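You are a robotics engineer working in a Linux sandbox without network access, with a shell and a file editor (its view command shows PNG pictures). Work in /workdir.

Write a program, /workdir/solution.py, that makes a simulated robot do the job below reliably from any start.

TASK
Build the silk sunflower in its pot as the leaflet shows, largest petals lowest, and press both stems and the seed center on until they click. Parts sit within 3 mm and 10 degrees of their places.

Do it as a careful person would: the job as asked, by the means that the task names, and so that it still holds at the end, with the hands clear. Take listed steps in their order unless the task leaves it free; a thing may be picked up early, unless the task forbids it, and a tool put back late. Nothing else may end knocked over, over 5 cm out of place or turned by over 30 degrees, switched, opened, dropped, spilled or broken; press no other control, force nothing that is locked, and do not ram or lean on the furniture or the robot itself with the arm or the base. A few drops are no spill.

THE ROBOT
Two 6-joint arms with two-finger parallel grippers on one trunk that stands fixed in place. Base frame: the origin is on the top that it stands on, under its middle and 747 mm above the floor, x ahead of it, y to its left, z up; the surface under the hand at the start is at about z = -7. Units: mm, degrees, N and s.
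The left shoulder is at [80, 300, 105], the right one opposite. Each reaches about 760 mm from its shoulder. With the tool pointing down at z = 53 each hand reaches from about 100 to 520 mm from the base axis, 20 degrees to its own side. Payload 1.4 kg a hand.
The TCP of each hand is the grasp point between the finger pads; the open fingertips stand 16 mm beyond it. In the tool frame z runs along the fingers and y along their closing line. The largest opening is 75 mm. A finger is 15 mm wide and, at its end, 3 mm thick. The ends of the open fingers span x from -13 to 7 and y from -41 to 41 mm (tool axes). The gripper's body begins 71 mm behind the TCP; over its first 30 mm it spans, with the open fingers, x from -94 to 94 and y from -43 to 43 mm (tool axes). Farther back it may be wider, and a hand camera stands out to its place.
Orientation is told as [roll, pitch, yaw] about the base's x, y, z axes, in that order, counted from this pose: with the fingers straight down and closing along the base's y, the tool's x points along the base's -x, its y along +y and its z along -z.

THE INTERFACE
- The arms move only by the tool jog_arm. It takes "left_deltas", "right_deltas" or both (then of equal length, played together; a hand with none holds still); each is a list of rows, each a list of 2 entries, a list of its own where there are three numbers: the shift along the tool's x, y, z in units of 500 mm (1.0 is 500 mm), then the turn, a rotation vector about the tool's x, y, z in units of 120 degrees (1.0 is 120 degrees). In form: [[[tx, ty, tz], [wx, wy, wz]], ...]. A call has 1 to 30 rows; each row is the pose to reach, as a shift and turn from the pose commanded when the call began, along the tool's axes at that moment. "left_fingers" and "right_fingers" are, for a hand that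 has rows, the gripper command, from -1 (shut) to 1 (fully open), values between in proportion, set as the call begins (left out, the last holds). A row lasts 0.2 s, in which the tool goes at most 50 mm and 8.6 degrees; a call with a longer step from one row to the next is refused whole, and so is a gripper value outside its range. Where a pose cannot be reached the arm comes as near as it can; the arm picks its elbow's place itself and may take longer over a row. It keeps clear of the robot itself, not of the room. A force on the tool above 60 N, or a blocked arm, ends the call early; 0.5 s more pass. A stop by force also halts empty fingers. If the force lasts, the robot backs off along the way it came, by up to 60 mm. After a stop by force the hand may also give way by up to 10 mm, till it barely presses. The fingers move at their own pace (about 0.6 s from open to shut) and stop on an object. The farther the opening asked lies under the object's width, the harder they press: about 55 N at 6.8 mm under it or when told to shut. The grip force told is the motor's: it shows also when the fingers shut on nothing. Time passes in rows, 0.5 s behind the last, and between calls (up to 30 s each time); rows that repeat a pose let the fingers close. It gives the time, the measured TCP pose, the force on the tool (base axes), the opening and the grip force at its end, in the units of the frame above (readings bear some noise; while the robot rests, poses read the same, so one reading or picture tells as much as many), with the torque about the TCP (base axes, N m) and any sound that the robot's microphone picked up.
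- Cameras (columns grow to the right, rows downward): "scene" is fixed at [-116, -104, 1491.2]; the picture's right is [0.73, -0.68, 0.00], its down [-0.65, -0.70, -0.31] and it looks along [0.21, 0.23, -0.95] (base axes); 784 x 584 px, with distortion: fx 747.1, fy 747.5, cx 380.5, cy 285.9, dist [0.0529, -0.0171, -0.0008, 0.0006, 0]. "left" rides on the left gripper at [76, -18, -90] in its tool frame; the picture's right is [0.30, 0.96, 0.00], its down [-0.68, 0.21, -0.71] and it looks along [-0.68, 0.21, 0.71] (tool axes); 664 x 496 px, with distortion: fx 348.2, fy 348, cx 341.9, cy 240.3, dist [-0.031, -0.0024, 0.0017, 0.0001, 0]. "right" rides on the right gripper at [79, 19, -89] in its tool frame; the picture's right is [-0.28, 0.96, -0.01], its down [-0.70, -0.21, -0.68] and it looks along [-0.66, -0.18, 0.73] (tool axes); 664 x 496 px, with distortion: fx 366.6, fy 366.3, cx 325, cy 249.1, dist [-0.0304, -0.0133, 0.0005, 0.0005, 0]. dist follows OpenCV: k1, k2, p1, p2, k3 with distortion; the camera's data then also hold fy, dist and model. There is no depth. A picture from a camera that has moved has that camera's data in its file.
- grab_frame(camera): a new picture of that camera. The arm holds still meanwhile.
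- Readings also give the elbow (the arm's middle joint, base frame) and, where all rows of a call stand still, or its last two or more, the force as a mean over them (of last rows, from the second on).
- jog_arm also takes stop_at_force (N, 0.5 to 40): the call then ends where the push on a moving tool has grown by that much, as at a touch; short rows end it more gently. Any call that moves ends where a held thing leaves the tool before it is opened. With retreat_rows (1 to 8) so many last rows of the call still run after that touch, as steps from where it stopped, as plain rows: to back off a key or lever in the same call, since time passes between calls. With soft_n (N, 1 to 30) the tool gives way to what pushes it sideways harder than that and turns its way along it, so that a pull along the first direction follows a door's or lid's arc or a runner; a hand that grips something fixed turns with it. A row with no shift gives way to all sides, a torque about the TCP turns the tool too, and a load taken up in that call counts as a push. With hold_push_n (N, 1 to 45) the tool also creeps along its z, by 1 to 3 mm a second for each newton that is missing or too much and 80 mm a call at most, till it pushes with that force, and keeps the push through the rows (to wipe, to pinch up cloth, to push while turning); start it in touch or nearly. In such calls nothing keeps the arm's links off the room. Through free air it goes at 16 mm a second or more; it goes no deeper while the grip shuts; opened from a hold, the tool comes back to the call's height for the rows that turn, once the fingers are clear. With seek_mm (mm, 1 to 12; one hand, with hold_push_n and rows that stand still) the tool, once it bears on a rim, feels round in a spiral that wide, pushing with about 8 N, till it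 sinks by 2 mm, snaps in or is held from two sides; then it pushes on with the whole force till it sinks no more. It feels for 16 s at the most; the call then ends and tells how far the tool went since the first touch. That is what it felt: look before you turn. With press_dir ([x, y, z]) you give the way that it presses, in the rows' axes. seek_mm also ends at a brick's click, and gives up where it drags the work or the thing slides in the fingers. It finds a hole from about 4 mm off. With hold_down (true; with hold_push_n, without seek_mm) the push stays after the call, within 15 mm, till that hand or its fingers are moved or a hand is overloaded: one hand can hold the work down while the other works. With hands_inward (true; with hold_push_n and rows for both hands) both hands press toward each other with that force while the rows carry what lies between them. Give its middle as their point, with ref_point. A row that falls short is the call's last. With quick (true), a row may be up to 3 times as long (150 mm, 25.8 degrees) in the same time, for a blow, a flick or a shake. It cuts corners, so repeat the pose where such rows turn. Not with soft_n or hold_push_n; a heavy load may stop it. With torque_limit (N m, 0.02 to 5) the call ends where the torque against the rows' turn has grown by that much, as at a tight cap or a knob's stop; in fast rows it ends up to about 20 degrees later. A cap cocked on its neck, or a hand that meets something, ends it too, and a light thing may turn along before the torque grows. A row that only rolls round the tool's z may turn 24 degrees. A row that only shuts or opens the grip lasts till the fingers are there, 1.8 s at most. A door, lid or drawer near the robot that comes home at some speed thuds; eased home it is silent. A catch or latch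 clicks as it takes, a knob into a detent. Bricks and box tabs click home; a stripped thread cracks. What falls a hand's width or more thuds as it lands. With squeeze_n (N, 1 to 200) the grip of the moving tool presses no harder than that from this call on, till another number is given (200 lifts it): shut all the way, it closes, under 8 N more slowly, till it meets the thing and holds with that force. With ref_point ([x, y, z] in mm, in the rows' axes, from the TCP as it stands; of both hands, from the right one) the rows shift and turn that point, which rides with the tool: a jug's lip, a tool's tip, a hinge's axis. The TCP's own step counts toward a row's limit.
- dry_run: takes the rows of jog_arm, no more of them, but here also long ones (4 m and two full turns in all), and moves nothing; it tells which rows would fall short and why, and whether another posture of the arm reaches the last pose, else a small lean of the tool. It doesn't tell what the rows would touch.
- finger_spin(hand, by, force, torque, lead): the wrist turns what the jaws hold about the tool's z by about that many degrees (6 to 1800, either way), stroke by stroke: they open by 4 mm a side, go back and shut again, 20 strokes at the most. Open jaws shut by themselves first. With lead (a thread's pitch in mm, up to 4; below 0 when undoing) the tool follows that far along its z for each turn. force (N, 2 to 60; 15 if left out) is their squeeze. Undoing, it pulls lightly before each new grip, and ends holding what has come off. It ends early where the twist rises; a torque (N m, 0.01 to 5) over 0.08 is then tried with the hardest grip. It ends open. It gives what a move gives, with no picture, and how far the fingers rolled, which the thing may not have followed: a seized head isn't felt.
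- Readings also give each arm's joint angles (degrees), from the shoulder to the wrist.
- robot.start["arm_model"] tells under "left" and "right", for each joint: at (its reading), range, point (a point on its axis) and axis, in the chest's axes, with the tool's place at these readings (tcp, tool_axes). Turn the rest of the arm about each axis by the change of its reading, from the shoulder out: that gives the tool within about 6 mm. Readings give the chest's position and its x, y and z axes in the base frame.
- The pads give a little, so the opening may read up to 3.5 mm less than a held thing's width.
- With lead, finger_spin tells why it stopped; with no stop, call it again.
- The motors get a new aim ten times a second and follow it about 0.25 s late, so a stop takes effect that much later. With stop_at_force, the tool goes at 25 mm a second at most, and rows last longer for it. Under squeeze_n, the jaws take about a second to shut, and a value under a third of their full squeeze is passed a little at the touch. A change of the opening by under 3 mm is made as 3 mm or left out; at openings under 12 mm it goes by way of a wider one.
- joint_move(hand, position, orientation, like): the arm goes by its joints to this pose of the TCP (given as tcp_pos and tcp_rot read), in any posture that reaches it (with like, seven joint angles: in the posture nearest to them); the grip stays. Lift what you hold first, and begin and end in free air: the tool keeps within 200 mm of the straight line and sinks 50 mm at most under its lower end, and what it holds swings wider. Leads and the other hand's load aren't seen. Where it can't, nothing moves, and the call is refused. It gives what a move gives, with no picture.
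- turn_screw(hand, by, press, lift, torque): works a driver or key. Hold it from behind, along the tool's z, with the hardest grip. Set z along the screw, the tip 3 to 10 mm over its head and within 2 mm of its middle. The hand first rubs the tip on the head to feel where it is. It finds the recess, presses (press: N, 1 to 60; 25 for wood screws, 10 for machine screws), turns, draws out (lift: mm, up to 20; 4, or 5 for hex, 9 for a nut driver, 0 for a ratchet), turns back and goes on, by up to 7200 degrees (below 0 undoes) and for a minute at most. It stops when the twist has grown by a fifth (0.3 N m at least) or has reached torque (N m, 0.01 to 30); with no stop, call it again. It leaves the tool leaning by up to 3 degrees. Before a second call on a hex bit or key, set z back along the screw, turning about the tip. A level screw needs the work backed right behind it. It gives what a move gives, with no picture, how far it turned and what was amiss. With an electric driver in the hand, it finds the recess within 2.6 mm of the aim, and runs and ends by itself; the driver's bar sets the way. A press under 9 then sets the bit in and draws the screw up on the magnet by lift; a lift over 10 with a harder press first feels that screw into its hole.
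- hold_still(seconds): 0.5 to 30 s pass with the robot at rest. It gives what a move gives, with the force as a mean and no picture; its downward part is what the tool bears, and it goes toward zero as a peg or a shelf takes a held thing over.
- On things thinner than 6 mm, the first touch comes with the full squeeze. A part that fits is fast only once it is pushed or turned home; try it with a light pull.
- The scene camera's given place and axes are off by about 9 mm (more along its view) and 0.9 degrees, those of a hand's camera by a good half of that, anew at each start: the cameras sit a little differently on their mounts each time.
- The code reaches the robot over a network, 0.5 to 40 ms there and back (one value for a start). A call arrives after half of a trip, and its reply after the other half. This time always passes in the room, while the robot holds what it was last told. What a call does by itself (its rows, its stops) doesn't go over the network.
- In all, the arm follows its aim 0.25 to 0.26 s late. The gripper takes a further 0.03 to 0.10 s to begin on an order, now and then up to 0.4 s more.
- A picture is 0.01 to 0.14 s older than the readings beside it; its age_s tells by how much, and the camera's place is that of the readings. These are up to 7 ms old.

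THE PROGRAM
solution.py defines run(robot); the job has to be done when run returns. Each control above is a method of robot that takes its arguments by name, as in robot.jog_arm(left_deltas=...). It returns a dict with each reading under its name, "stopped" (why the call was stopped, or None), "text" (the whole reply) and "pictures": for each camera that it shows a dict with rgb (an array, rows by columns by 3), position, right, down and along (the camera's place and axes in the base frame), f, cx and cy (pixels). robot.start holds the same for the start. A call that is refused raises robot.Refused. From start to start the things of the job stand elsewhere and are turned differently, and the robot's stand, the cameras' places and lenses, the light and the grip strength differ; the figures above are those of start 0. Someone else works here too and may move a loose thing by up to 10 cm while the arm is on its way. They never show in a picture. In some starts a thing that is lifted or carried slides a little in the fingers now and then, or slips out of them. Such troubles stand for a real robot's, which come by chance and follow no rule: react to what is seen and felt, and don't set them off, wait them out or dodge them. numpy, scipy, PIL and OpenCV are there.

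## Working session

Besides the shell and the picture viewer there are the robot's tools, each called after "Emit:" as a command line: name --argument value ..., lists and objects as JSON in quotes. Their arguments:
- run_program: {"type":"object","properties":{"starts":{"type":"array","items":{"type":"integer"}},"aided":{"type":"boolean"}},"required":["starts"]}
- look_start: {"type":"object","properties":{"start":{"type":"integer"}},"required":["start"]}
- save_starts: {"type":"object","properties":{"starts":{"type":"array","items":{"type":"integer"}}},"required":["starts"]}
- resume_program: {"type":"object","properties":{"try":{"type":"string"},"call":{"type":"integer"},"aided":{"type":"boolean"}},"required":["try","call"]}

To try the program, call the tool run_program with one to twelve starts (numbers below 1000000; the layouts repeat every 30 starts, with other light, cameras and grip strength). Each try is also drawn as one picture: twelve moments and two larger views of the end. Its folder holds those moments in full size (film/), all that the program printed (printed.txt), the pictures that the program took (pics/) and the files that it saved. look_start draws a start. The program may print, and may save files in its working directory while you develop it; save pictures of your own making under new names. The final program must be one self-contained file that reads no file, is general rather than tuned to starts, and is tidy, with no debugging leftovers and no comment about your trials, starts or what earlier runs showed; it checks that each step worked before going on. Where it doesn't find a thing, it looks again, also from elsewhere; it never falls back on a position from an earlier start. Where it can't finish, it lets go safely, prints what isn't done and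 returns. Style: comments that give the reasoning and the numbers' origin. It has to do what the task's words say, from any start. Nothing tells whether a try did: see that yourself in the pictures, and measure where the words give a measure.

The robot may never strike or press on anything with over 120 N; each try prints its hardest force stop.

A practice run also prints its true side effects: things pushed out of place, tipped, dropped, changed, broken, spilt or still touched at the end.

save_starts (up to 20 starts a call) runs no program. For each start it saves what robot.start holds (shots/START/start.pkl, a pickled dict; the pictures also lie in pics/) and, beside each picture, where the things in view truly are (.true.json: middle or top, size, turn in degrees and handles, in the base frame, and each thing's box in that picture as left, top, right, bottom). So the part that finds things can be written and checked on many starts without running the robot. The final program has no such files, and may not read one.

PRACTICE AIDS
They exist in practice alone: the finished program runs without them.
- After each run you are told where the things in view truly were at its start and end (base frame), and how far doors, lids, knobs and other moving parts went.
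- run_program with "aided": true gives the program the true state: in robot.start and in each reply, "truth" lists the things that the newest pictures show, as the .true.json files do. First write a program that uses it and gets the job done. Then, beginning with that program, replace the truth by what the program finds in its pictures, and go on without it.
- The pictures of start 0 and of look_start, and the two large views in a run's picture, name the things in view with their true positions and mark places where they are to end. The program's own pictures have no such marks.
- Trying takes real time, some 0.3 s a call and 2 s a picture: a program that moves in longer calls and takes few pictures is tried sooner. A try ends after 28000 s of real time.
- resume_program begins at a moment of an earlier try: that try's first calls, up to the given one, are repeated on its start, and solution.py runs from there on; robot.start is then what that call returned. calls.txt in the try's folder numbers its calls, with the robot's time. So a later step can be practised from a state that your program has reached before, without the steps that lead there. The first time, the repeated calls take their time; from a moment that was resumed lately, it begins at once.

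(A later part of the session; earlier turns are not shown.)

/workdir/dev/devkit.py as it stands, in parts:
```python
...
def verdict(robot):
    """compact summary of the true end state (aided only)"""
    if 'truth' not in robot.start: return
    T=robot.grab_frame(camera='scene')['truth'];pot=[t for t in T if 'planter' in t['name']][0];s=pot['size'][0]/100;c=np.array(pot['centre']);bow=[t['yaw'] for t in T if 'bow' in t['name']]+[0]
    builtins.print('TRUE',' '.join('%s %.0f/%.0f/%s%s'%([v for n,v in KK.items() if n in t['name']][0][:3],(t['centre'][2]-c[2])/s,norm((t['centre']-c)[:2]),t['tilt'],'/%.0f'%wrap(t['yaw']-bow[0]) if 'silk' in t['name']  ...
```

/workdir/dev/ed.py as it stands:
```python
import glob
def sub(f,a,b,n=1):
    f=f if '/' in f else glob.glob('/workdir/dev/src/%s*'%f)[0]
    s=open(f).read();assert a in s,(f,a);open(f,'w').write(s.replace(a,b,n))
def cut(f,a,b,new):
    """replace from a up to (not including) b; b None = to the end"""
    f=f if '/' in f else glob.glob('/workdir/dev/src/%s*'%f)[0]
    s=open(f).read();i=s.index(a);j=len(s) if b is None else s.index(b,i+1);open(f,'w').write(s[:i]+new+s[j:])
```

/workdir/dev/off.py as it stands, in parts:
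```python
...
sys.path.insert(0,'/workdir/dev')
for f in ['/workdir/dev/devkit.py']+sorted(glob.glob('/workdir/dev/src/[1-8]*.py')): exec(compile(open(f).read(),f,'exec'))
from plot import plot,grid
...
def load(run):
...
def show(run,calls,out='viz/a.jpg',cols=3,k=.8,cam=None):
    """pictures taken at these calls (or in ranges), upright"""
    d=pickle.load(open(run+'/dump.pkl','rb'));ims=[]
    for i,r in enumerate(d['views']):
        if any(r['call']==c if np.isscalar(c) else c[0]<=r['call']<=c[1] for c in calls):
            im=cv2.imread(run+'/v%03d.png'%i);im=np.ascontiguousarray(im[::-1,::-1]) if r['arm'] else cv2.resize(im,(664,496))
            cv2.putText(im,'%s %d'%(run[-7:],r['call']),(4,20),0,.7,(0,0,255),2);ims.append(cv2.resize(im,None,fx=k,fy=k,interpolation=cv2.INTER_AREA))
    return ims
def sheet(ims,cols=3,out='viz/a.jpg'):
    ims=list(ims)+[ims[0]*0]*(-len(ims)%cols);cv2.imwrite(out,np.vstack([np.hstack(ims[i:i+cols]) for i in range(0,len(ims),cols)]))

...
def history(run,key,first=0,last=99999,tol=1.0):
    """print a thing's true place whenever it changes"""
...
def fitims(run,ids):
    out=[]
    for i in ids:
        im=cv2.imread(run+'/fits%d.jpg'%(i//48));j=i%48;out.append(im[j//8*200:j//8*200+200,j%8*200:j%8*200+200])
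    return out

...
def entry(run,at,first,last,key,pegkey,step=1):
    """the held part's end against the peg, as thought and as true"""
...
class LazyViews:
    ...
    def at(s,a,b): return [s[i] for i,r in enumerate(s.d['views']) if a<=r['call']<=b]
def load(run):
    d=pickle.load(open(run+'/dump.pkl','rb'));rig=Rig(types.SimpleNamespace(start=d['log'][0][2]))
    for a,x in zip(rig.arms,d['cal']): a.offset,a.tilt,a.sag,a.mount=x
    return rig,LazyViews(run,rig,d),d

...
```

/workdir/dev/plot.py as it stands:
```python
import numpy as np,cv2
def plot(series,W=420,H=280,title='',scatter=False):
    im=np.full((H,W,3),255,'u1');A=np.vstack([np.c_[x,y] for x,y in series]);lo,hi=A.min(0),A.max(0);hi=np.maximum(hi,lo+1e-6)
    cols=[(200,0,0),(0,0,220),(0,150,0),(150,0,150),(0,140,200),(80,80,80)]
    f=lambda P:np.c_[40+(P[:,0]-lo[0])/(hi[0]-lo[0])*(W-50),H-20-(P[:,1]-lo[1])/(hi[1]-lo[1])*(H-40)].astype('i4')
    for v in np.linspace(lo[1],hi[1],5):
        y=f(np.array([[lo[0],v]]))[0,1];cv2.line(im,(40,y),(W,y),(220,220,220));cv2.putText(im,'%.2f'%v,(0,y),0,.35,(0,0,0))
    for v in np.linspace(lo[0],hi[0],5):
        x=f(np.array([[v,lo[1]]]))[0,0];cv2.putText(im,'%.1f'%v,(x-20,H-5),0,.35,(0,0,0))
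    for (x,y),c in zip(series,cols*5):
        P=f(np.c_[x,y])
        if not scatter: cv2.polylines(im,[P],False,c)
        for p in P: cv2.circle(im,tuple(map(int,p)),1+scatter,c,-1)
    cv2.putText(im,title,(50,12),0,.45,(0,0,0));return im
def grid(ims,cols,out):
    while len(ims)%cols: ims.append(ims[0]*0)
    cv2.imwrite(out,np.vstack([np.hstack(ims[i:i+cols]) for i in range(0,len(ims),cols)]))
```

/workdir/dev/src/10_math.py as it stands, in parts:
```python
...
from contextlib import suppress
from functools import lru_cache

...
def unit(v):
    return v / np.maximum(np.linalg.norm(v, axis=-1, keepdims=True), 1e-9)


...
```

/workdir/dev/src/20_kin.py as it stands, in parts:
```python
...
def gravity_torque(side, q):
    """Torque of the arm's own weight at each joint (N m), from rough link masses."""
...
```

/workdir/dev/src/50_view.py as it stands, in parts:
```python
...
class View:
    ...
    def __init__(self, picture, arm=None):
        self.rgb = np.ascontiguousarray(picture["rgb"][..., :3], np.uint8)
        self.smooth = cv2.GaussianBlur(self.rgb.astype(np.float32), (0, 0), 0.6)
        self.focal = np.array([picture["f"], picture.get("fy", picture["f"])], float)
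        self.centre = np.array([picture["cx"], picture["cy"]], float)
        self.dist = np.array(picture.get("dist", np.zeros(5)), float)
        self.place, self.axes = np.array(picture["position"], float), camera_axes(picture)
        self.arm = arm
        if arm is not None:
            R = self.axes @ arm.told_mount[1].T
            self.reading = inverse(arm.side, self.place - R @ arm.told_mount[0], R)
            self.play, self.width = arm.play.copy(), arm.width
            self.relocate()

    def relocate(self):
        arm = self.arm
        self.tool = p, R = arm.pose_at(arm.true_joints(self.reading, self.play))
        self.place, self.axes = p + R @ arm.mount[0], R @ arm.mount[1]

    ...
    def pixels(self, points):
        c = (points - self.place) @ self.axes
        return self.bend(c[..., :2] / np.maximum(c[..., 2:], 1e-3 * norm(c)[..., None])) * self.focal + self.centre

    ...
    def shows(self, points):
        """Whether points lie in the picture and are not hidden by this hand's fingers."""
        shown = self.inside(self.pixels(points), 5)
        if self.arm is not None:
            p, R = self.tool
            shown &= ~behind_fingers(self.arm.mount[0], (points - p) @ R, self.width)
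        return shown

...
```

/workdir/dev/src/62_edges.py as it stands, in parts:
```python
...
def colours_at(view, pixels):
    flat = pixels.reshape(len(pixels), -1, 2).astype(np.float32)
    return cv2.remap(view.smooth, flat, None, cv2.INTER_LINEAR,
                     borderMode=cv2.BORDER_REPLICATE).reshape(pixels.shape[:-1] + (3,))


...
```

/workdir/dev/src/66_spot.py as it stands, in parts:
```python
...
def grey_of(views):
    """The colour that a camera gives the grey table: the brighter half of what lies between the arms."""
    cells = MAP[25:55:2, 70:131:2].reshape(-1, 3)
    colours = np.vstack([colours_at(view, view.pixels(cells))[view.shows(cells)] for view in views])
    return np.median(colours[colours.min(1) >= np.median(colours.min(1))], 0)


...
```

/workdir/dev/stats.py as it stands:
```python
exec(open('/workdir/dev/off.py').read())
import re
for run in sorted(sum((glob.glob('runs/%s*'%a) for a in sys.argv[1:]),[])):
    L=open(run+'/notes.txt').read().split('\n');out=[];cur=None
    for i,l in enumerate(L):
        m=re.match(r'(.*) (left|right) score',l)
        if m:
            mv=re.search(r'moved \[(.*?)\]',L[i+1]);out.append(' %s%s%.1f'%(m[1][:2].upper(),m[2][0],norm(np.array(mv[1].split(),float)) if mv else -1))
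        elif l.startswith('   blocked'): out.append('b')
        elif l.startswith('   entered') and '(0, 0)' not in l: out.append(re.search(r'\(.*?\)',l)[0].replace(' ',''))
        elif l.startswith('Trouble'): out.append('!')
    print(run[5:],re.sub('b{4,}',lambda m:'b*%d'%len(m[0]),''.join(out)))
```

Emit:
run_program --starts '[29,39,36,50,56,41,62,63,73,81,70,87]' --aided true

```text
start 29: the program ran to its end; ended at 1218 s after 993 calls; force stops 0; side effects: none; picture: runs/036_start29/film.png
truly, at the start (base frame, mm): weighted cream planter middle [334.0, 105.0, 26.0], turned 7.0 degrees; red bow collar middle [395.0, -128.0, 0.0], turned 79.0 degrees; silk leaf middle [155.0, 6.0, 0.0], turned -118.0 degrees; silk leaf middle [174.0, -228.0, 0.0], turned -66.0 degrees; green calyx middle [582.0, 227.0, -4.0], turned 61.0 degrees; large petal ring middle [406.0, 319.0, -2.0], turned -103.0 degrees; middle petal ring middle [133.0, 467.0, -1.0], turned 97.0 degrees; small petal ring middle [403.0, 576.0, -3.0], turned 21.0 degrees; long lower stem middle [328.0, -5.0, 47.0], turned 116.0 degrees; thick upper stem middle [394.0, 10.0, 44.0], turned 167.0 degrees; brown seed center middle [251.0, -183.0, 3.0], turned -121.0 degrees; leaflet middle [576.0, -134.0, 121.0], turned -92.0 degrees; stem block middle [361.0, 2.0, 10.0], turned -77.0 degrees
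truly, at the end (base frame, mm): weighted cream planter middle [348.0, 98.0, 26.0], turned 7.0 degrees; silk leaf middle [310.0, 112.0, 103.0], turned 159.0 degrees; large petal ring middle [348.0, 97.0, 150.0], turned -130.0 degrees; middle petal ring middle [348.0, 98.0, 165.0], turned -64.0 degrees; small petal ring middle [348.0, 97.0, 184.0], turned -49.0 degrees; brown seed center middle [349.0, 97.0, 202.0], turned -82.0 degrees
The sunflower is built; all three clicks were heard.
TRUE BOW 47/17/0 LEA 75/40/4/-180 CAL 125/1/0 LAR 122/1/0 MID 136/0/1 SMA 155/1/0 LOW 53/0/0 UPP 132/0/0 SEE 173/1/0 cpu 103

start 39: the program did not end by itself; ended at 108 s after 71 calls; force stops 0; side effects: none; picture: runs/036_start39/film.png
truly, at the start (base frame, mm): weighted cream planter middle [299.0, 207.0, 32.0], turned -121.0 degrees; red bow collar middle [395.0, -63.0, 6.0], turned -160.0 degrees; silk leaf middle [125.0, -22.0, 6.0], turned -169.0 degrees; silk leaf middle [308.0, -298.0, 6.0], turned 163.0 degrees; green calyx middle [528.0, 368.0, 2.0], turned -80.0 degrees; large petal ring middle [318.0, 416.0, 4.0], turned -106.0 degrees; middle petal ring middle [134.0, 502.0, 5.0], turned 49.0 degrees; small petal ring middle [608.0, 485.0, 3.0], turned -107.0 degrees; long lower stem middle [350.0, 47.0, 51.0], turned 179.0 degrees; thick upper stem middle [416.0, 41.0, 49.0], turned 95.0 degrees; brown seed center middle [155.0, 122.0, 8.0], turned 137.0 degrees; stem block middle [383.0, 44.0, 15.0], turned -94.0 degrees; leaflet middle [589.0, -70.0, 125.0], turned -107.0 degrees
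truly, at the end (base frame, mm): weighted cream planter middle [299.0, 207.0, 32.0], turned -121.0 degrees; red bow collar middle [395.0, -63.0, 6.0], turned -160.0 degrees; silk leaf middle [125.0, -22.0, 6.0], turned -169.0 degrees; green calyx middle [528.0, 368.0, 2.0], turned -80.0 degrees; large petal ring middle [318.0, 416.0, 4.0], turned -106.0 degrees; middle petal ring middle [134.0, 502.0, 5.0], turned 49.0 degrees; small petal ring middle [608.0, 485.0, 3.0], turned -107.0 degrees; long lower stem middle [350.0, 47.0, 51.0], turned 179.0 degrees; thick upper stem middle [416.0, 41.0, 49.0], turned 95.0 degrees; brown seed center middle [155.0, 122.0, 8.0], turned 137.0 degrees; stem block middle [383.0, 44.0, 15.0], turned -94.0 degrees; leaflet middle [589.0, -70.0, 125.0], turned -107.0 degrees

start 36: the program ran to its end; ended at 1629 s after 934 calls; force stops 0; side effects: none; picture: runs/036_start36/film.png
truly, at the start (base frame, mm): weighted cream planter middle [168.0, 143.0, 27.0], turned 92.0 degrees; red bow collar middle [289.0, -201.0, 0.0], turned -174.0 degrees; silk leaf middle [107.0, -138.0, 0.0], turned 144.0 degrees; silk leaf middle [240.0, -71.0, 0.0], turned 69.0 degrees; green calyx middle [460.0, 501.0, -4.0], turned 136.0 degrees; large petal ring middle [200.0, 326.0, -3.0], turned -82.0 degrees; middle petal ring middle [121.0, 596.0, -2.0], turned -93.0 degrees; small petal ring middle [-29.0, 161.0, -3.0], turned -105.0 degrees; long lower stem middle [184.0, 33.0, 47.0], turned -57.0 degrees; thick upper stem middle [251.0, 54.0, 45.0], turned -76.0 degrees; brown seed center middle [234.0, -295.0, 2.0], turned 156.0 degrees; leaflet middle [498.0, -18.0, 118.0], turned -98.0 degrees; stem block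 middle [218.0, 44.0, 10.0], turned -73.0 degrees
truly, at the end (base frame, mm): weighted cream planter middle [169.0, 143.0, 27.0], turned 92.0 degrees; red bow collar middle [152.0, 140.0, 76.0], turned -81.0 degrees; silk leaf middle [161.0, 185.0, 105.0], turned 100.0 degrees; silk leaf middle [182.0, 104.0, 91.0], turned -72.0 degrees; large petal ring middle [169.0, 143.0, 154.0], turned -59.0 degrees; middle petal ring middle [169.0, 143.0, 168.0], turned 124.0 degrees; small petal ring middle [169.0, 144.0, 188.0], turned -99.0 degrees; thick upper stem middle [169.0, 143.0, 164.0], turned -96.0 degrees; brown seed center middle [169.0, 143.0, 207.0], turned -76.0 degrees
Trouble: the leaf is not where it was 298
The small petal ring has slid in the fingers.
The sunflower is built; all three clicks were heard.
TRUE BOW 47/17/0 LEA 74/43/4/-179 LEA 61/41/0/9 LAR 121/0/0 MID 134/0/0 SMA 153/1/0 UPP 130/0/0 SEE 171/0/0 cpu 114

start 50: the program ran to its end; ended at 1250 s after 1009 calls; force stops 0; side effects: none; picture: runs/036_start50/film.png
truly, at the start (base frame, mm): weighted cream planter middle [184.0, 193.0, 27.0], turned -13.0 degrees; red bow collar middle [363.0, -260.0, 1.0], turned -18.0 degrees; silk leaf middle [128.0, -36.0, 1.0], turned -76.0 degrees; silk leaf middle [356.0, -47.0, 1.0], turned 135.0 degrees; green calyx middle [649.0, 456.0, -3.0], turned 94.0 degrees; large petal ring middle [222.0, 338.0, -2.0], turned -102.0 degrees; middle petal ring middle [481.0, 517.0, -1.0], turned -163.0 degrees; small petal ring middle [445.0, 268.0, -2.0], turned 44.0 degrees; long lower stem middle [308.0, 141.0, 47.0], turned -84.0 degrees; thick upper stem middle [363.0, 102.0, 44.0], turned 46.0 degrees; brown seed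 center middle [155.0, 66.0, 3.0], turned -59.0 degrees; stem block middle [336.0, 122.0, 10.0], turned -126.0 degrees; leaflet middle [569.0, -63.0, 130.0], turned -81.0 degrees
truly, at the end (base frame, mm): weighted cream planter middle [184.0, 194.0, 27.0], turned -13.0 degrees; silk leaf middle [177.0, 154.0, 103.0], turned -100.0 degrees; silk leaf middle [185.0, 234.0, 90.0], turned 88.0 degrees; large petal ring middle [183.0, 194.0, 150.0], turned -49.0 degrees; middle petal ring middle [183.0, 194.0, 163.0], turned 137.0 degrees; small petal ring middle [184.0, 194.0, 184.0], turned 12.0 degrees; thick upper stem middle [184.0, 194.0, 160.0], turned 73.0 degrees; brown seed center middle [184.0, 194.0, 201.0], turned -62.0 degrees; stem block middle [335.0, 121.0, 10.0], turned -126.0 degrees
The middle petal ring sits 8 mm too high.
The sunflower is built; all three clicks were heard.
TRUE LEA 75/41/4/-100 LEA 62/40/0/88 LAR 121/1/0 MID 133/1/0 SMA 154/0/0 UPP 130/0/0 SEE 171/0/0 cpu 98

start 56: the program ran to its end; ended at 1222 s after 875 calls; force stops 0; side effects: none; picture: runs/036_start56/film.png
truly, at the start (base frame, mm): weighted cream planter middle [118.0, -110.0, 29.0], turned 142.0 degrees; red bow collar middle [162.0, -391.0, 3.0], turned 172.0 degrees; silk leaf middle [257.0, -522.0, 3.0], turned 170.0 degrees; silk leaf middle [314.0, -281.0, 3.0], turned 106.0 degrees; green calyx middle [561.0, 19.0, 0.0], turned 47.0 degrees; large petal ring middle [343.0, 156.0, 1.0], turned -90.0 degrees; middle petal ring middle [522.0, 333.0, 2.0], turned -17.0 degrees; small petal ring middle [121.0, 20.0, 1.0], turned 6.0 degrees; long lower stem middle [236.0, -144.0, 49.0], turned 23.0 degrees; thick upper stem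 middle [302.0, -136.0, 46.0], turned 57.0 degrees; brown seed center middle [379.0, -406.0, 6.0], turned 23.0 degrees; leaflet middle [585.0, -279.0, 125.0], turned -77.0 degrees; stem block middle [269.0, -140.0, 13.0], turned -83.0 degrees
truly, at the end (base frame, mm): weighted cream planter middle [118.0, -110.0, 29.0], turned 142.0 degrees; silk leaf middle [134.0, -146.0, 91.0], turned -67.0 degrees; silk leaf middle [110.0, -71.0, 104.0], turned 102.0 degrees; large petal ring middle [119.0, -113.0, 151.0], turned -86.0 degrees; middle petal ring middle [119.0, -110.0, 165.0], turned -106.0 degrees; small petal ring middle [119.0, -109.0, 183.0], turned 18.0 degrees; thick upper stem middle [118.0, -110.0, 160.0], turned 80.0 degrees; brown seed center middle [118.0, -110.0, 201.0], turned 117.0 degrees
Trouble: the lower stem is not where it was 426
Trouble: the lower stem is not where it was 437
The sunflower is built; all three clicks were heard.
TRUE LEA 62/39/0/-67 LEA 75/40/4/102 LAR 122/3/0 MID 136/1/1 SMA 154/1/0 UPP 131/0/0 SEE 172/0/0 cpu 109

start 41: the program ran to its end; ended at 1525 s after 904 calls; force stops 0; side effects: none; picture: runs/036_start41/film.png
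truly, at the start (base frame, mm): weighted cream planter middle [298.0, -79.0, 24.0], turned -81.0 degrees; red bow collar middle [231.0, -526.0, -1.0], turned -173.0 degrees; silk leaf middle [220.0, -367.0, -1.0], turned -132.0 degrees; green calyx middle [535.0, 148.0, -5.0], turned 86.0 degrees; large petal ring middle [334.0, 74.0, -3.0], turned -112.0 degrees; middle petal ring middle [373.0, 256.0, -3.0], turned 144.0 degrees; small petal ring middle [132.0, 92.0, -4.0], turned -104.0 degrees; long lower stem middle [325.0, -255.0, 43.0], turned -131.0 degrees; thick upper stem middle [380.0, -220.0, 41.0], turned -9.0 degrees; brown seed center middle [379.0, -475.0, 1.0], turned 108.0 degrees; stem block middle [352.0, -237.0, 8.0], turned -57.0 degrees; leaflet middle [555.0, -238.0, 120.0], turned -95.0 degrees
truly, at the end (base frame, mm): weighted cream planter middle [306.0, -79.0, 24.0], turned -81.0 degrees; red bow collar middle [302.0, -94.0, 69.0], turned -18.0 degrees; silk leaf middle [269.0, -67.0, 97.0], turned 162.0 degrees; silk leaf middle [345.0, -85.0, 84.0], turned -9.0 degrees; large petal ring middle [306.0, -79.0, 141.0], turned -116.0 degrees; middle petal ring middle [306.0, -79.0, 155.0], turned 92.0 degrees; small petal ring middle [306.0, -79.0, 175.0], turned -153.0 degrees; thick upper stem middle [306.0, -79.0, 151.0], turned 21.0 degrees; brown seed center middle [306.0, -79.0, 191.0], turned 178.0 degrees
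Trouble: the leaf is not where it was 354
The leaf is turned by 8 degrees.
The sunflower is built; all three clicks were heard.
TRUE BOW 46/16/0 LEA 75/39/4/-180 LEA 62/39/0/9 LAR 121/0/0 MID 135/0/1 SMA 156/0/0 UPP 131/0/0 SEE 172/0/0 cpu 112

start 62: the program ran to its end; ended at 1316 s after 940 calls; force stops 0; side effects: none; picture: runs/036_start62/film.png
truly, at the start (base frame, mm): weighted cream planter middle [228.0, 43.0, 25.0], turned -175.0 degrees; silk leaf middle [358.0, -356.0, -2.0], turned -13.0 degrees; silk leaf middle [403.0, -158.0, -2.0], turned -79.0 degrees; green calyx middle [600.0, 417.0, -5.0], turned -99.0 degrees; large petal ring middle [354.0, 253.0, -4.0], turned -85.0 degrees; middle petal ring middle [36.0, 129.0, -3.0], turned -54.0 degrees; small petal ring middle [263.0, 425.0, -5.0], turned 97.0 degrees; long lower stem middle [364.0, 48.0, 45.0], turned -121.0 degrees; thick upper stem middle [428.0, 24.0, 43.0], turned -17.0 degrees; brown seed center middle [98.0, -55.0, 1.0], turned -100.0 degrees; leaflet middle [561.0, -238.0, 113.0], turned -81.0 degrees; stem block middle [396.0, 36.0, 8.0], turned -110.0 degrees
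truly, at the end (base frame, mm): weighted cream planter middle [231.0, 38.0, 25.0], turned -175.0 degrees; red bow collar middle [226.0, 23.0, 73.0], turned -18.0 degrees; silk leaf middle [192.0, 52.0, 102.0], turned 161.0 degrees; silk leaf middle [271.0, 32.0, 89.0], turned -8.0 degrees; large petal ring middle [235.0, 38.0, 150.0], turned -133.0 degrees; middle petal ring middle [230.0, 38.0, 163.0], turned 67.0 degrees; small petal ring middle [231.0, 38.0, 184.0], turned -12.0 degrees; thick upper stem middle [231.0, 38.0, 160.0], turned -38.0 degrees; brown seed center middle [231.0, 38.0, 202.0], turned 170.0 degrees; stem block middle [396.0, 36.0, 8.0], turned -111.0 degrees
Setting the seed center down elsewhere, for a better grip.
The sunflower is built; all three clicks were heard.
TRUE BOW 47/16/0 LEA 75/41/4/179 LEA 62/40/0/10 LAR 121/4/0 MID 134/1/1 SMA 154/0/0 UPP 131/0/0 SEE 172/0/0 cpu 147

start 63: the program ran to its end; ended at 1213 s after 1067 calls; force stops 0; side effects: none; picture: runs/036_start63/film.png
truly, at the start (base frame, mm): weighted cream planter middle [201.0, -193.0, 26.0], turned -14.0 degrees; red bow collar middle [415.0, -194.0, 1.0], turned 114.0 degrees; silk leaf middle [401.0, -2.0, 1.0], turned -120.0 degrees; silk leaf middle [171.0, -494.0, 1.0], turned 30.0 degrees; green calyx middle [266.0, -63.0, -3.0], turned -80.0 degrees; large petal ring middle [288.0, 146.0, -2.0], turned -63.0 degrees; middle petal ring middle [473.0, 438.0, -1.0], turned 175.0 degrees; small petal ring middle [158.0, 452.0, -2.0], turned -148.0 degrees; long lower stem middle [382.0, -102.0, 46.0], turned 100.0 degrees; thick upper stem middle [447.0, -104.0, 43.0], turned 40.0 degrees; brown seed center middle [308.0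, -209.0, 3.0], turned 56.0 degrees; stem block middle [415.0, -103.0, 10.0], turned -92.0 degrees; leaflet middle [616.0, -186.0, 129.0], turned -85.0 degrees
truly, at the end (base frame, mm): weighted cream planter middle [228.0, -177.0, 26.0], turned -13.0 degrees; red bow collar middle [229.0, -161.0, 72.0], turned 175.0 degrees; silk leaf middle [188.0, -180.0, 87.0], turned -175.0 degrees; silk leaf middle [267.0, -179.0, 100.0], turned -3.0 degrees; green calyx middle [228.0, -177.0, 150.0], turned -78.0 degrees; large petal ring middle [289.0, 150.0, -2.0], turned -62.0 degrees; middle petal ring middle [473.0, 438.0, -1.0], turned 175.0 degrees; small petal ring middle [158.0, 452.0, -2.0], turned -148.0 degrees; long lower stem middle [228.0, -177.0, 78.0], turned 73.0 degrees; thick upper stem middle [228.0, -177.0, 155.0], turned 11.0 degrees
Setting the seed center down elsewhere, for a better grip.
Trouble: the lower stem is not where it was 459
Trouble: the large petal ring did not slide onto its peg 1025
Trouble: no place to look from 1026
Trouble: no place to look from 1030
Trouble: the upper stem is not where it was 1065
Giving up: the large petal ring cannot be put on.
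Not done: the large petal ring is not on; the middle petal ring is not on; the small petal ring is not on; the seed center is not on.
TRUE BOW 47/16/0 LEA 62/40/0/10 LEA 76/39/3/-178 CAL 127/0/0 LAR -29/333/1 MID -28/662/0 SMA -29/633/0 LOW 53/0/0 UPP 132/0/0 SEE -23/205/0 cpu 113

start 73: the program ran to its end; ended at 1555 s after 887 calls; force stops 0; side effects: none; picture: runs/036_start73/film.png
truly, at the start (base frame, mm): weighted cream planter middle [321.0, 51.0, 31.0], turned 13.0 degrees; red bow collar middle [366.0, -152.0, 6.0], turned 2.0 degrees; silk leaf middle [204.0, 3.0, 6.0], turned -60.0 degrees; silk leaf middle [108.0, -102.0, 6.0], turned -80.0 degrees; green calyx middle [488.0, 424.0, 2.0], turned -2.0 degrees; large petal ring middle [213.0, 255.0, 4.0], turned -62.0 degrees; middle petal ring middle [287.0, 542.0, 5.0], turned -148.0 degrees; small petal ring middle [440.0, 547.0, 3.0], turned 105.0 degrees; long lower stem middle [322.0, -55.0, 51.0], turned 149.0 degrees; brown seed center middle [311.0, -315.0, 8.0], turned 0.0 degrees; stem block middle [355.0, -57.0, 15.0], turned -93.0 degrees; leaflet middle [593.0, -60.0, 136.0], turned -92.0 degrees
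truly, at the end (base frame, mm): weighted cream planter middle [333.0, 47.0, 31.0], turned 13.0 degrees; red bow collar middle [328.0, 32.0, 78.0], turned -21.0 degrees; silk leaf middle [372.0, 40.0, 93.0], turned -10.0 degrees; silk leaf middle [297.0, 63.0, 106.0], turned 155.0 degrees; large petal ring middle [333.0, 47.0, 152.0], turned -92.0 degrees; middle petal ring middle [333.0, 47.0, 166.0], turned 122.0 degrees; small petal ring middle [333.0, 47.0, 186.0], turned 33.0 degrees; thick upper stem middle [333.0, 47.0, 162.0], turned 167.0 degrees; brown seed center middle [333.0, 47.0, 202.0], turned 69.0 degrees
The bow has slid in the fingers.
The sunflower is built; all three clicks were heard.
TRUE BOW 47/16/0 LEA 63/40/0/11 LEA 76/39/4/176 LAR 122/0/0 MID 136/0/1 SMA 157/0/0 UPP 132/0/0 SEE 173/0/0 cpu 113

start 81: the program ran to its end; ended at 1591 s after 941 calls; force stops 0; side effects: none; picture: runs/036_start81/film.png
truly, at the start (base frame, mm): weighted cream planter middle [273.0, 26.0, 26.0], turned 13.0 degrees; red bow collar middle [190.0, -333.0, 0.0], turned 84.0 degrees; silk leaf middle [289.0, -517.0, 0.0], turned 163.0 degrees; silk leaf middle [360.0, -306.0, 0.0], turned 171.0 degrees; green calyx middle [147.0, 110.0, -3.0], turned -171.0 degrees; large petal ring middle [366.0, 171.0, -2.0], turned -107.0 degrees; middle petal ring middle [361.0, 480.0, -1.0], turned 138.0 degrees; small petal ring middle [542.0, 285.0, -2.0], turned -42.0 degrees; long lower stem middle [398.0, -121.0, 45.0], turned 15.0 degrees; thick upper stem middle [457.0, -93.0, 43.0], turned -33.0 degrees; brown seed center middle [260.0, -205.0, 3.0], turned 166.0 degrees; leaflet middle [609.0, -245.0, 125.0], turned -96.0 degrees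; stem block middle [428.0, -107.0, 10.0], turned -65.0 degrees
truly, at the end (base frame, mm): weighted cream planter middle [285.0, 24.0, 26.0], turned 13.0 degrees; red bow collar middle [291.0, 39.0, 71.0], turned 159.0 degrees; silk leaf middle [321.0, 9.0, 99.0], turned -22.0 degrees; silk leaf middle [247.0, 32.0, 86.0], turned 168.0 degrees; large petal ring middle [285.0, 23.0, 145.0], turned -131.0 degrees; middle petal ring middle [285.0, 23.0, 157.0], turned 59.0 degrees; small petal ring middle [285.0, 24.0, 177.0], turned -92.0 degrees; brown seed center middle [285.0, 24.0, 194.0], turned -175.0 degrees
Trouble: the lower stem is not where it was 471
The small petal ring has slid in the fingers.
The sunflower is built; all three clicks were heard.
TRUE BOW 46/16/0 LEA 74/39/5/179 LEA 61/39/0/9 LAR 121/1/0 MID 134/1/1 SMA 154/0/0 UPP 131/0/0 SEE 171/0/0 cpu 114

start 70: the program ran to its end; ended at 1259 s after 915 calls; force stops 0; side effects: none; picture: runs/036_start70/film.png
truly, at the start (base frame, mm): weighted cream planter middle [316.0, 76.0, 27.0], turned 107.0 degrees; red bow collar middle [410.0, -302.0, 2.0], turned -4.0 degrees; silk leaf middle [269.0, -185.0, 2.0], turned -88.0 degrees; silk leaf middle [386.0, -163.0, 2.0], turned -93.0 degrees; green calyx middle [208.0, -63.0, -2.0], turned 79.0 degrees; large petal ring middle [241.0, 285.0, 0.0], turned -89.0 degrees; middle petal ring middle [473.0, 305.0, 0.0], turned 28.0 degrees; small petal ring middle [436.0, 166.0, -1.0], turned -11.0 degrees; long lower stem middle [325.0, -20.0, 46.0], turned 94.0 degrees; thick upper stem middle [390.0, -15.0, 44.0], turned 18.0 degrees; brown seed center middle [232.0, -349.0, 4.0], turned 71.0 degrees; leaflet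 middle [609.0, -130.0, 136.0], turned -89.0 degrees; stem block middle [358.0, -18.0, 11.0], turned -86.0 degrees
truly, at the end (base frame, mm): weighted cream planter middle [332.0, 71.0, 27.0], turned 107.0 degrees; silk leaf middle [295.0, 83.0, 99.0], turned 162.0 degrees; large petal ring middle [332.0, 72.0, 145.0], turned -150.0 degrees; middle petal ring middle [332.0, 71.0, 158.0], turned -2.0 degrees; small petal ring middle [332.0, 71.0, 177.0], turned -31.0 degrees; thick upper stem middle [332.0, 71.0, 154.0], turned 7.0 degrees; brown seed center middle [332.0, 71.0, 194.0], turned -179.0 degrees
Trouble: the leaf is not where it was 391
The large petal ring has slid in the fingers.
The sunflower is built; all three clicks were heard.
TRUE LEA 74/39/4/162 LAR 122/1/0 MID 135/0/2 SMA 155/0/3 UPP 131/0/0 SEE 172/0/3 cpu 143

start 87: the program ran to its end; ended at 1624 s after 936 calls; force stops 0; side effects: none; picture: runs/036_start87/film.png
truly, at the start (base frame, mm): weighted cream planter middle [147.0, -41.0, 32.0], turned 80.0 degrees; red bow collar middle [255.0, -504.0, 6.0], turned -43.0 degrees; silk leaf middle [287.0, 43.0, 6.0], turned 163.0 degrees; silk leaf middle [217.0, -240.0, 6.0], turned -57.0 degrees; green calyx middle [610.0, 110.0, 3.0], turned -77.0 degrees; large petal ring middle [272.0, 172.0, 4.0], turned -100.0 degrees; middle petal ring middle [87.0, 516.0, 5.0], turned -1.0 degrees; small petal ring middle [487.0, 226.0, 4.0], turned 34.0 degrees; long lower stem middle [251.0, -155.0, 51.0], turned 178.0 degrees; thick upper stem middle [317.0, -157.0, 49.0], turned -33.0 degrees; brown seed center middle [109.0, -165.0, 9.0], turned 1.0 degrees; leaflet middle [558.0, -258.0, 123.0], turned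 -89.0 degrees; stem block middle [284.0, -156.0, 16.0], turned -92.0 degrees
truly, at the end (base frame, mm): weighted cream planter middle [147.0, -45.0, 32.0], turned 79.0 degrees; red bow collar middle [161.0, -37.0, 77.0], turned 118.0 degrees; silk leaf middle [124.0, -13.0, 92.0], turned 126.0 degrees; large petal ring middle [147.0, -46.0, 150.0], turned -154.0 degrees; middle petal ring middle [147.0, -46.0, 164.0], turned 176.0 degrees; small petal ring middle [147.0, -46.0, 184.0], turned -30.0 degrees; thick upper stem middle [147.0, -45.0, 160.0], turned 2.0 degrees; brown seed center middle [147.0, -45.0, 200.0], turned 137.0 degrees
Setting the seed center down elsewhere, for a better grip.
The sunflower is built; all three clicks were heard.
TRUE BOW 46/16/0 LEA 61/39/0/8 LAR 120/1/0 MID 135/1/1 SMA 155/1/0 UPP 131/0/0 SEE 171/0/0 cpu 110
```

```bash
cd /workdir; ls runs/036_start39 | grep -v '^v' | head; cat runs/036_start39/printed.txt | tail -20; tail -5 runs/036_start39/calls.txt | cut -c1-200; cat runs/036_start39/notes.txt 2>/dev/null | tail; ls runs/036_start39 | grep -c '^v'; free -m; dmesg 2>/dev/null | tail -5
```

```text
calls.txt
film
film.png
pics
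printed.txt
solution.py
67 102.2 s grab_frame
68 104.6 s jog_arm
69 104.6 s grab_frame
70 108.2 s jog_arm
71 108.2 s grab_frame
35
               total        used        free      shared  buff/cache   available
Mem:            3984         318        3715          13         150        3666
Swap:              0           0           0
```

```bash
cd /workdir && python3 dev/stats.py 036_start[2-8][0-8] 036_start29; grep -v 'fit#\|spot v' runs/036_start63/notes.txt | cut -c1-130 | tail -75
```

```text
036_start29  LOl0.2 BOr0.3 LEl0.5 LEl0.8 UPl0.4 CAl3.7bb(-1.5,0) LAl0.1 MIl0.7 SMl0.5 SEl0.1
036_start36  LOr0.6 BOr0.5 LEl0.1! LEl0.7 LEr0.7 UPr0.4 CAl1.1 LAl1.0 MIl0.3 SMl0.6 SEr0.6
036_start41  LOr0.3 BOr1.2 LEl0.7! LEr0.5 UPr0.1 CAl0.6 LAr1.9 MIl0.3 SMr0.4 SEr1.0
036_start50  LOr0.8 BOr0.1 LEr0.7 LEr0.9 UPr0.9 CAl1.2 LAl1.2 MIl0.2 SMl1.1bb(-1.5,0) SEr0.3
036_start56  LOr0.4 BOr0.3 LEr0.3 LEr0.5 UPr0.4!! CAl1.7 LAr0.5 MIl0.4 SMl0.6 SEr0.5
036_start62  LOl0.5 SEr1.4 BOr0.7 LEl1.1 LEr0.6 UPl0.2 CAl0.8 LAl0.7 MIl0.5 SMl1.4 SEr0.1
036_start63  LOr0.9 SEr0.5 BOr1.3 LEr1.1 LEr0.4! UPl0.6 CAr0.2 LAr1.3b*12(-4.5,0)!!!!!!!!!!!!!!!!!
036_start70  LOl0.4 BOr0.1 LEl0.9! LEr0.3 UPl0.4 CAl0.3 LAl0.8 MIl1.0 SMl0.6 SEr0.6
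036_start73  LOl0.5 BOl0.4 LEl0.4 LEr1.1 UPl0.2 CAl0.8 LAr1.2 MIl0.4 SMl0.9 SEr0.2
036_start81  LOr0.3 BOl1.0 LEr0.3 LEr0.4! UPr0.5 CAl0.9 LAl0.2 MIl0.4 SMl0.3 SEl0.8
036_start87  LOr0.1 SEl0.9 BOr0.3 LEl0.2 LEr0.8 UPr0.3 CAl0.8 LAl0.5 MIl0.2 SMl0.4 SEr0.6
leaf: 3.0 mm high, 1 degrees askew, leans 5 467
The leaf is on.
@467
upper stem left score 6.2 lean 40 yaw 320
@508
   entered (0, 0) [-0.2  0.9 -8.2] 534
   down [-0.2 -2.1  0.3] [-0.7  1.6  0.5] clicks 0 549
   press 4.0 [ 0.3 -1.   4.4]
   press 7.0 [-0.6  1.9  6.8]
   [552] ['heard: snap']
@555
upper stem: 0.0 mm high, 0 degrees askew, leans 1 559
The upper stem is on.
@559
calyx right score 6.2 lean 40 yaw 40
@582
   entered (0, 0) [-0.4 -0.  -6.4] 601
   down [ 0.5 -0.7 -0.2] [-0.2  1.7  1.2] clicks 0 616
@620
calyx: -0.8 mm high, 0 degrees askew, leans 2 624
The calyx is on.
@624
large petal ring right score 5.6 lean 45 yaw 50
@643
   blocked (0, 0) [ 1.   1.8 -0.7] 672
   blocked (1.5, 0) [ 3.3  2.8 -0.9] 696
   blocked (-1.5, 0) [-0.1 -0.2 -0.8] 720
   blocked (0, 1.5) [ 0.5  2.1 -1. ] 742
   blocked (0, -1.5) [ 1.3 -0.3 -1.3] 764
   blocked (3, 0) [ 3.6  2.9 -1.2] 791
   blocked (-3, 0) [-0.9 -0.9 -1.5] 823
   blocked (2, 2) [ 1.8  4.2 -1.4] 852
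   blocked (-2, -2) [ 0.4 -2.1 -2.3] 882
   blocked (2, -2) [ 4.1  0.6 -2.9] 915
   blocked (-2, 2) [-1.1  2.4 -2.3] 947
   blocked (4.5, 0) [ 5.   3.  -3.1] 974
   entered (-4.5, 0) [-3.5 -1.9 -4.5] 994
   down [0.7 1.1 0.3] [ 1.1 -0.5  1.2] clicks 0 1007
Trouble: the large petal ring did not slide onto its peg 1025
@1026
Trouble: no place to look from 1026
@1027
Trouble: no place to look from 1030
@1031
@1057
Trouble: the upper stem is not where it was 1065
@1065
Trouble: no place to look from 1065
@1065
Trouble: no place to look from 1065
@1065
Trouble: no place to look from 1065
@1065
Trouble: no place to look from 1065
@1065
Trouble: no place to look from 1065
@1065
Trouble: no place to look from 1065
@1065
Trouble: no place to look from 1065
@1065
Trouble: no place to look from 1065
@1065
Trouble: no place to look from 1065
@1065
Trouble: no place to look from 1065
@1065
Trouble: no place to look from 1065
@1065
Trouble: no place to look from 1065
@1065
Trouble: no place to look from 1065
@1065
Giving up: the large petal ring cannot be put on.
Not done: the large petal ring is not on; the middle petal ring is not on; the small petal ring is not on; the seed center is not 
```

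```bash
cd /workdir && ls runs/036_start39/pics | head -8; ls runs/036_start39/pics | wc -l; cat runs/036_start39/pics/$(ls runs/036_start39/pics | grep json | tail -1) | head -c 900; ls -la --time-style=full-iso runs/036_start39 | head -12;  ls -la --time-style=full-iso runs/036_start39/v034.png runs/036_start29/v034.png runs/036_start29/v035.png runs/036_start36/v000.png runs/036_start36/v034.png runs/036_start50/v000.png runs/036_start50/v034.png
```

```text
000_left.json
000_left.png
000_right.json
000_right.png
000_scene.json
000_scene.png
006_scene.json
006_scene.png
74
{"position": [232.2, 60.0, 249.9], "right": [0.2821, 0.9464, 0.1576], "down": [0.3787, -0.2608, 0.8881], "along": [0.8815, -0.1909, -0.4319], "f": 379.1, "cx": 312.1, "cy": 250.7, "fy": 378.8, "dist": [-0.0207, -0.0055, 0.0005, 0.0004, 0], "model": "radial", "age_s": 0.02}total 17716
drwxr-xr-x   4 agent agent    4096 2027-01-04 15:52:52.134887568 +0000 .
drwxr-xr-x 105 agent agent    4096 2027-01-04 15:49:14.454878387 +0000 ..
-rw-r--r--   1 agent agent    1374 1970-01-01 00:00:00.000000000 +0000 calls.txt
drwxr-xr-x   2 agent agent    4096 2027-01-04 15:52:51.878887557 +0000 film
-rw-r--r--   1 agent agent 1277503 1970-01-01 00:00:00.000000000 +0000 film.png
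drwxr-xr-x   2 agent agent    4096 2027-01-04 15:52:46.710887339 +0000 pics
-rw-r--r--   1 agent agent       0 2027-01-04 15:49:02.635392239 +0000 printed.txt
-rw-r--r--   1 agent agent  121887 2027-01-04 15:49:02.154770635 +0000 solution.py
-rw-r--r--   1 agent agent  587326 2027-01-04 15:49:03.138877909 +0000 v000.png
-rw-r--r--   1 agent agent  585752 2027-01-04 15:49:09.174878164 +0000 v001.png
-rw-r--r--   1 agent agent  516548 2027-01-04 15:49:13.012801302 +0000 v002.png
-rw-r--r-- 1 agent agent 406902 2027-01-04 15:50:07.450880622 +0000 runs/036_start29/v034.png
-rw-r--r-- 1 agent agent 659874 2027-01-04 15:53:13.418888466 +0000 runs/036_start29/v035.png
-rw-r--r-- 1 agent agent 615149 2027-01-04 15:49:01.734877850 +0000 runs/036_start36/v000.png
-rw-r--r-- 1 agent agent 483814 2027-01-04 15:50:22.502881257 +0000 runs/036_start36/v034.png
-rw-r--r-- 1 agent agent 442221 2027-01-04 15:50:20.286881163 +0000 runs/036_start39/v034.png
-rw-r--r-- 1 agent agent 528268 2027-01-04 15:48:47.566877253 +0000 runs/036_start50/v000.png
-rw-r--r-- 1 agent agent 452767 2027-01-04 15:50:04.578880501 +0000 runs/036_start50/v034.png
```

```bash
cd /workdir && cat > /tmp/e.py <<'EOF'
from ed import *
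sub('10','from functools import lru_cache','from functools import cached_property, lru_cache')
sub('50','''        self.smooth = cv2.GaussianBlur(self.rgb.astype(np.float32), (0, 0), 0.6)
''','')
sub('50','''    def relocate(self):''','''    @cached_property
    def smooth(self):
        return cv2.GaussianBlur(self.rgb.astype(np.float32), (0, 0), 0.6)

    def relocate(self):''')
sub('66','''    colours = np.vstack([colours_at(view, view.pixels(cells))[view.shows(cells)] for view in views])
''','''    pixels = [view.pixels(cells[view.shows(cells)]).round().astype(int) for view in views]
    colours = np.vstack([cv2.blur(view.rgb, (3, 3))[at[:, 1], at[:, 0]] for view, at in zip(views, pixels)])
''')
sub('/workdir/dev/devkit.py',"'cpu %.0f'%time.process_time())","'cpu %.0f mem %d'%(time.process_time(),__import__('resource').getrusage(0).ru_maxrss//1024))")
EOF
PYTHONPATH=dev python3 /tmp/e.py; python3 /tmp/c39.py | tail -3
grep 'fit#' runs/036_start63/notes.txt | awk -F'[][]' '$2>=559 && $2<=680' | cut -c7-120
cat > /tmp/a.py <<'EOF'
exec(open('/workdir/dev/off.py').read())
entry('036_start63',643,650,700,'large','upper',2)
history('runs/036_start63','planter',400,1070,2.0)
EOF
python3 /tmp/a.py
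```

```text
box 303 MB peak 21.3 s
[198. 223. 225.]
grey 303 MB peak 21.3 s
fit#167 [559] shares [0.95 0.95] moved [ 0.09 -0.28 -0.06] turn [-0.2  0.7  0. ] scale 0.981
fit#168 [562] shares [0.98] moved [-0.05  1.61 -1.94] turn [ 0.2  0.2 -0. ] scale 0.981
fit#169 [564] shares [0.99 0.81] moved [-0.23 -0.42  1.02] turn [-0.3  0.7  0. ] scale 0.981
fit#170 [566] shares [0.97] moved [-0.52  2.48  1.53] turn [ 0.2 -0.1  0. ] scale 0.981
fit#171 [568] shares [0.95 0.93] moved [ 0.52  0.81 -0.92] turn [ 0.2 -0.3  0. ] scale 0.981
fit#172 [570] shares [0.95] moved [-0.19 -0.   -0.01] turn [ 0. -0.  0.] scale 0.981
fit#173 [570] shares [0.95] moved [-0.64 -0.26  0.26] turn [ 0. -0.  0.] scale 0.981
fit#174 [582] shares [0.93] moved [ 0.58 -0.69  0.48] turn [ 0.2 -0.2 -0. ] scale 0.983
fit#175 [582] shares [0.98] moved [ 0.54 -0.75  0.48] turn [ 1.1 -1.  -0. ] scale 0.980
fit#176 [585] shares [0.98 0.81 0.98] moved [0.07 0.13 0.06] turn [-0.2  0.3  0. ] scale 0.981
fit#177 [587] shares [0.85] moved [ 0.04 -0.14 -0.02] turn [ 0.1 -0.1  0. ] scale 0.981
fit#178 [587] shares [0.91] moved [-0.06 -0.11 -0.06] turn [ 0.5 -1.1  0. ] scale 0.979
fit#179 [617] shares [0.95] moved [ 0.2   0.98 -0.34] turn [-0.2 -0.2  0. ] scale 0.981
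fit#180 [622] shares [0.91] moved [-3.43  0.42 -1.31] turn [0.4 0.2 0. ] scale 0.981
fit#181 [624] shares [0.87 0.96] moved [-9.03 -2.98  4.08] turn [0.2 0.7 0. ] scale 0.981
fit#182 [624] shares [0.73 0.84] moved [ 0.03 -0.51 -0.82] turn [-0.1  2.1 -0. ] scale 0.981
fit#183 [624] shares [0.36 0.64] moved [ 0.08  0.68 -1.04] turn [ 3. -3.  0.] scale 0.981
fit#184 [624] shares [0.37 0.49] moved [ 0.13 -0.3  -0.42] turn [ 0.9 -1.6 -0. ] scale 0.981
fit#185 [626] shares [0.99] moved [0.41 4.02 4.07] turn [ 1.8 -0.5  0. ] scale 0.981
fit#186 [628] shares [0.99 0.99] moved [-0.27 -0.21  0.17] turn [ 1.4 -0.5 -0. ] scale 0.981
fit#187 [630] shares [0.92] moved [0.54 1.13 0.28] turn [ 0.   0.1 -0. ] scale 0.981
fit#188 [630] shares [0.92] moved [0.55 1.27 0.62] turn [0.  0.1 0. ] scale 0.981
fit#189 [643] shares [0.78] moved [ 1.01 -1.07 -0.02] turn [-0.2  0.1  0. ] scale 0.979
fit#190 [643] shares [0.92] moved [ 1.06 -0.98  0.05] turn [-1.3  1.   0. ] scale 0.981
fit#191 [645] shares [0.73] moved [ 0.11 -0.22  0.01] turn [-0.1  0.1 -0. ] scale 0.980
fit#192 [645] shares [0.8] moved [ 0.35 -0.47  0.09] turn [-1.6  1.   0. ] scale 0.981
fit#193 [676] shares [0.76] moved [ 0.08 -0.15  0.04] turn [-0.2  0.  -0. ] scale 0.980
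fit#194 [676] shares [0.86] moved [ 0.2  -0.14  0.06] turn [-2.3  0.3  0. ] scale 0.981
650 [-0.3  0.6 25.6] lag [-0.1 -0.1 -0.6] F [1 1 4] true [-8 -1 59] tilt 3 peg [ 203 -200]
652 [-0.2  0.5 17.8] lag [-0.1 -0.  -0.7] F [-1  1  1] true [-8 -1 52] tilt 3 peg [ 203 -200]
654 [ 0.1 -0.1 10.1] lag [-0.2  0.1 -0.8] F [-1  0  2] true [-8 -2 44] tilt 3 peg [ 203 -200]
656 [0.5 0.2 6. ] lag [-0.3  0.1 -0.7] F [1 0 2] true [-7 -2 40] tilt 3 peg [ 203 -200]
658 [0.3 0.  3.7] lag [-0.3  0.1 -0.7] F [1 0 3] true [-8 -2 37] tilt 3 peg [ 203 -200]
660 [-1.   0.9  0.3] lag [-0.  -0.1 -0.8] F [0 1 2] true [-9 -1 34] tilt 3 peg [ 203 -200]
662 [ 0.   1.1 -0.8] lag [-0.   0.1 -0.6] F [-1  1  2] true [-8 -1 33] tilt 3 peg [ 203 -200]
664 [ 2.1  0.8 -0.9] lag [-0.1  0.4 -0.2] F [-2  1  3] true [-6 -1 33] tilt 2 peg [ 203 -200]
666 [ 1.8  1.  -0.7] lag [0.  0.6 0.3] F [0 0 4] true [-5 -1 33] tilt 1 peg [ 203 -200]
668 [ 1.2  1.4 -0.7] lag [-0.   0.7  1.1] F [1 0 3] true [-5 -1 34] tilt 1 peg [ 203 -199]
670 [ 0.4  1.6 -0.7] lag [0.2 0.9 1.3] F [ 1 -1  6] true [-5  0 34] tilt 1 peg [ 203 -199]
672 [ 0.9  2.1 -0.7] lag [0.2 1.1 1.8] F [0 0 6] true [-5  0 34] tilt 2 peg [ 204 -198]
674 [0.  1.9 2.9] lag [ 0.4 -1.4  0.9] F [ 1 -3 -4] true [-8 -2 37] tilt 2 peg [ 204 -198]
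678 [0.7 0.7 3.9] lag [ 0.4 -1.4  0.7] F [-1  0 -1] true [-8 -3 38] tilt 2 peg [ 204 -198]
680 [1.3 1.3 4.5] lag [ 0.3 -1.2  0.5] F [ 0  0 -1] true [-7 -2 38] tilt 2 peg [ 204 -198]
682 [1.5 1.5 4.4] lag [-0.1 -0.4  0.1] F [-1  1  1] true [-7 -2 38] tilt 2 peg [ 204 -198]
684 [0.6 0.9 2.1] lag [-0.1 -0.1 -0.3] F [0 3 2] true [-8 -3 36] tilt 2 peg [ 204 -198]
686 [ 1.2  0.7 -0.7] lag [-0.2 -0.1 -0.4] F [0 2 3] true [-7 -3 33] tilt 2 peg [ 204 -198]
688 [ 2.   1.5 -0.7] lag [ 0.2  0.1 -0.1] F [-1  2  4] true [-6 -2 33] tilt 2 peg [ 204 -198]
690 [ 1.9  1.7 -0.7] lag [0.1 0.5 0.1] F [ 1 -2  3] true [-6 -2 33] tilt 1 peg [ 204 -198]
692 [ 1.9  2.2 -1. ] lag [0.1 0.7 0.6] F [ 2 -1  6] true [-6 -2 33] tilt 1 peg [ 205 -197]
694 [ 2.3  2.5 -0.9] lag [0.3 0.7 1.4] F [0 0 5] true [-6 -1 34] tilt 1 peg [ 205 -197]
696 [ 3.2  3.2 -1. ] lag [0.3 0.7 2.2] F [-1  3  6] true [-5 -1 34] tilt 2 peg [ 206 -196]
698 [2.3 0.4 5.9] lag [ 0.4 -0.8  0.5] F [0 0 0] true [-8 -5 40] tilt 2 peg [ 206 -196]
700 [1.6 1.  5.9] lag [ 0.1 -0.1  0.1] F [ 1 -2  1] true [-8 -5 40] tilt 2 peg [ 206 -196]
400 weighted cream [197.0, -198.0, 26.0] [98.0, 98.0, 66.0] -13.0 [-7.0, 59.0]
442 weighted cream [200.0, -197.0, 26.0] [98.0, 98.0, 66.0] -13.0 [-7.0, 59.0]
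614 weighted cream [203.0, -200.0, 26.0] [98.0, 98.0, 66.0] -14.0 [-7.0, 59.0]
691 weighted cream [205.0, -197.0, 26.0] [98.0, 98.0, 66.0] -13.0 [-7.0, 59.0]
718 weighted cream [208.0, -195.0, 26.0] [98.0, 98.0, 66.0] -13.0 [-7.0, 59.0]
759 weighted cream [211.0, -193.0, 26.0] [98.0, 98.0, 66.0] -13.0 [-7.0, 59.0]
819 weighted cream [213.0, -190.0, 26.0] [98.0, 98.0, 66.0] -13.0 [-7.0, 59.0]
880 weighted cream [216.0, -187.0, 26.0] [98.0, 98.0, 66.0] -13.0 [-7.0, 59.0]
941 weighted cream [218.0, -184.0, 26.0] [98.0, 98.0, 66.0] -13.0 [-7.0, 59.0]
968 weighted cream [219.0, -181.0, 26.0] [98.0, 98.0, 66.0] -13.0 [-7.0, 59.0]
994 weighted cream [222.0, -181.0, 26.0] [98.0, 98.0, 66.0] -13.0 [-7.0, 59.0]
995 weighted cream [226.0, -179.0, 26.0] [98.0, 98.0, 66.0] -13.0 [-7.0, 59.0]
```

```bash
cd /workdir && cat > /tmp/a.py <<'EOF'
exec(open('/workdir/dev/off.py').read())
run='runs/036_start63'
rig,V,d=load(run)
for v in V.at(562,564)+V.at(622,624): print(v.call,v.place.round(),'q',v.reading.round(),'grav',gravity_torque(-1,v.reading).round(2),'dir',unit(v.place-[203,-200,180]))
sheet(show(run,[622,624],k=.7),2)
a=cv2.imread('viz/a.jpg');b=np.hstack(fitims(run,[180,181,182,179]));b=cv2.resize(b,(a.shape[1],int(200*a.shape[1]/800)));cv2.imwrite('viz/a.jpg',np.vstack([a,b]))
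EOF
python3 /tmp/a.py
```

```text
562 [ 110. -283.  234.] q [ 23. -35. 117.  80.  81. -17.] grav [ 0.    0.21  4.82  0.47  0.08 -0.  ] dir [-0.68 -0.61  0.4 ]
564 [ 105. -187.  241.] q [ 34. -21. 111.  83.  96.  27.] grav [ 0.    1.86  4.72  0.15 -0.04  0.  ] dir [-0.84  0.11  0.52]
622 [  63. -261.  252.] q [ 41. -47. 113.  79.  94.   7.] grav [ 0.   -1.27  4.61  0.89 -0.03 -0.  ] dir [-0.83 -0.36  0.43]
624 [  21. -255.  202.] q [ 72. -54. 126.  83. 114.  36.] grav [ 0.   -1.84  4.64  0.65 -0.2   0.  ] dir [-0.95 -0.29  0.12]
```

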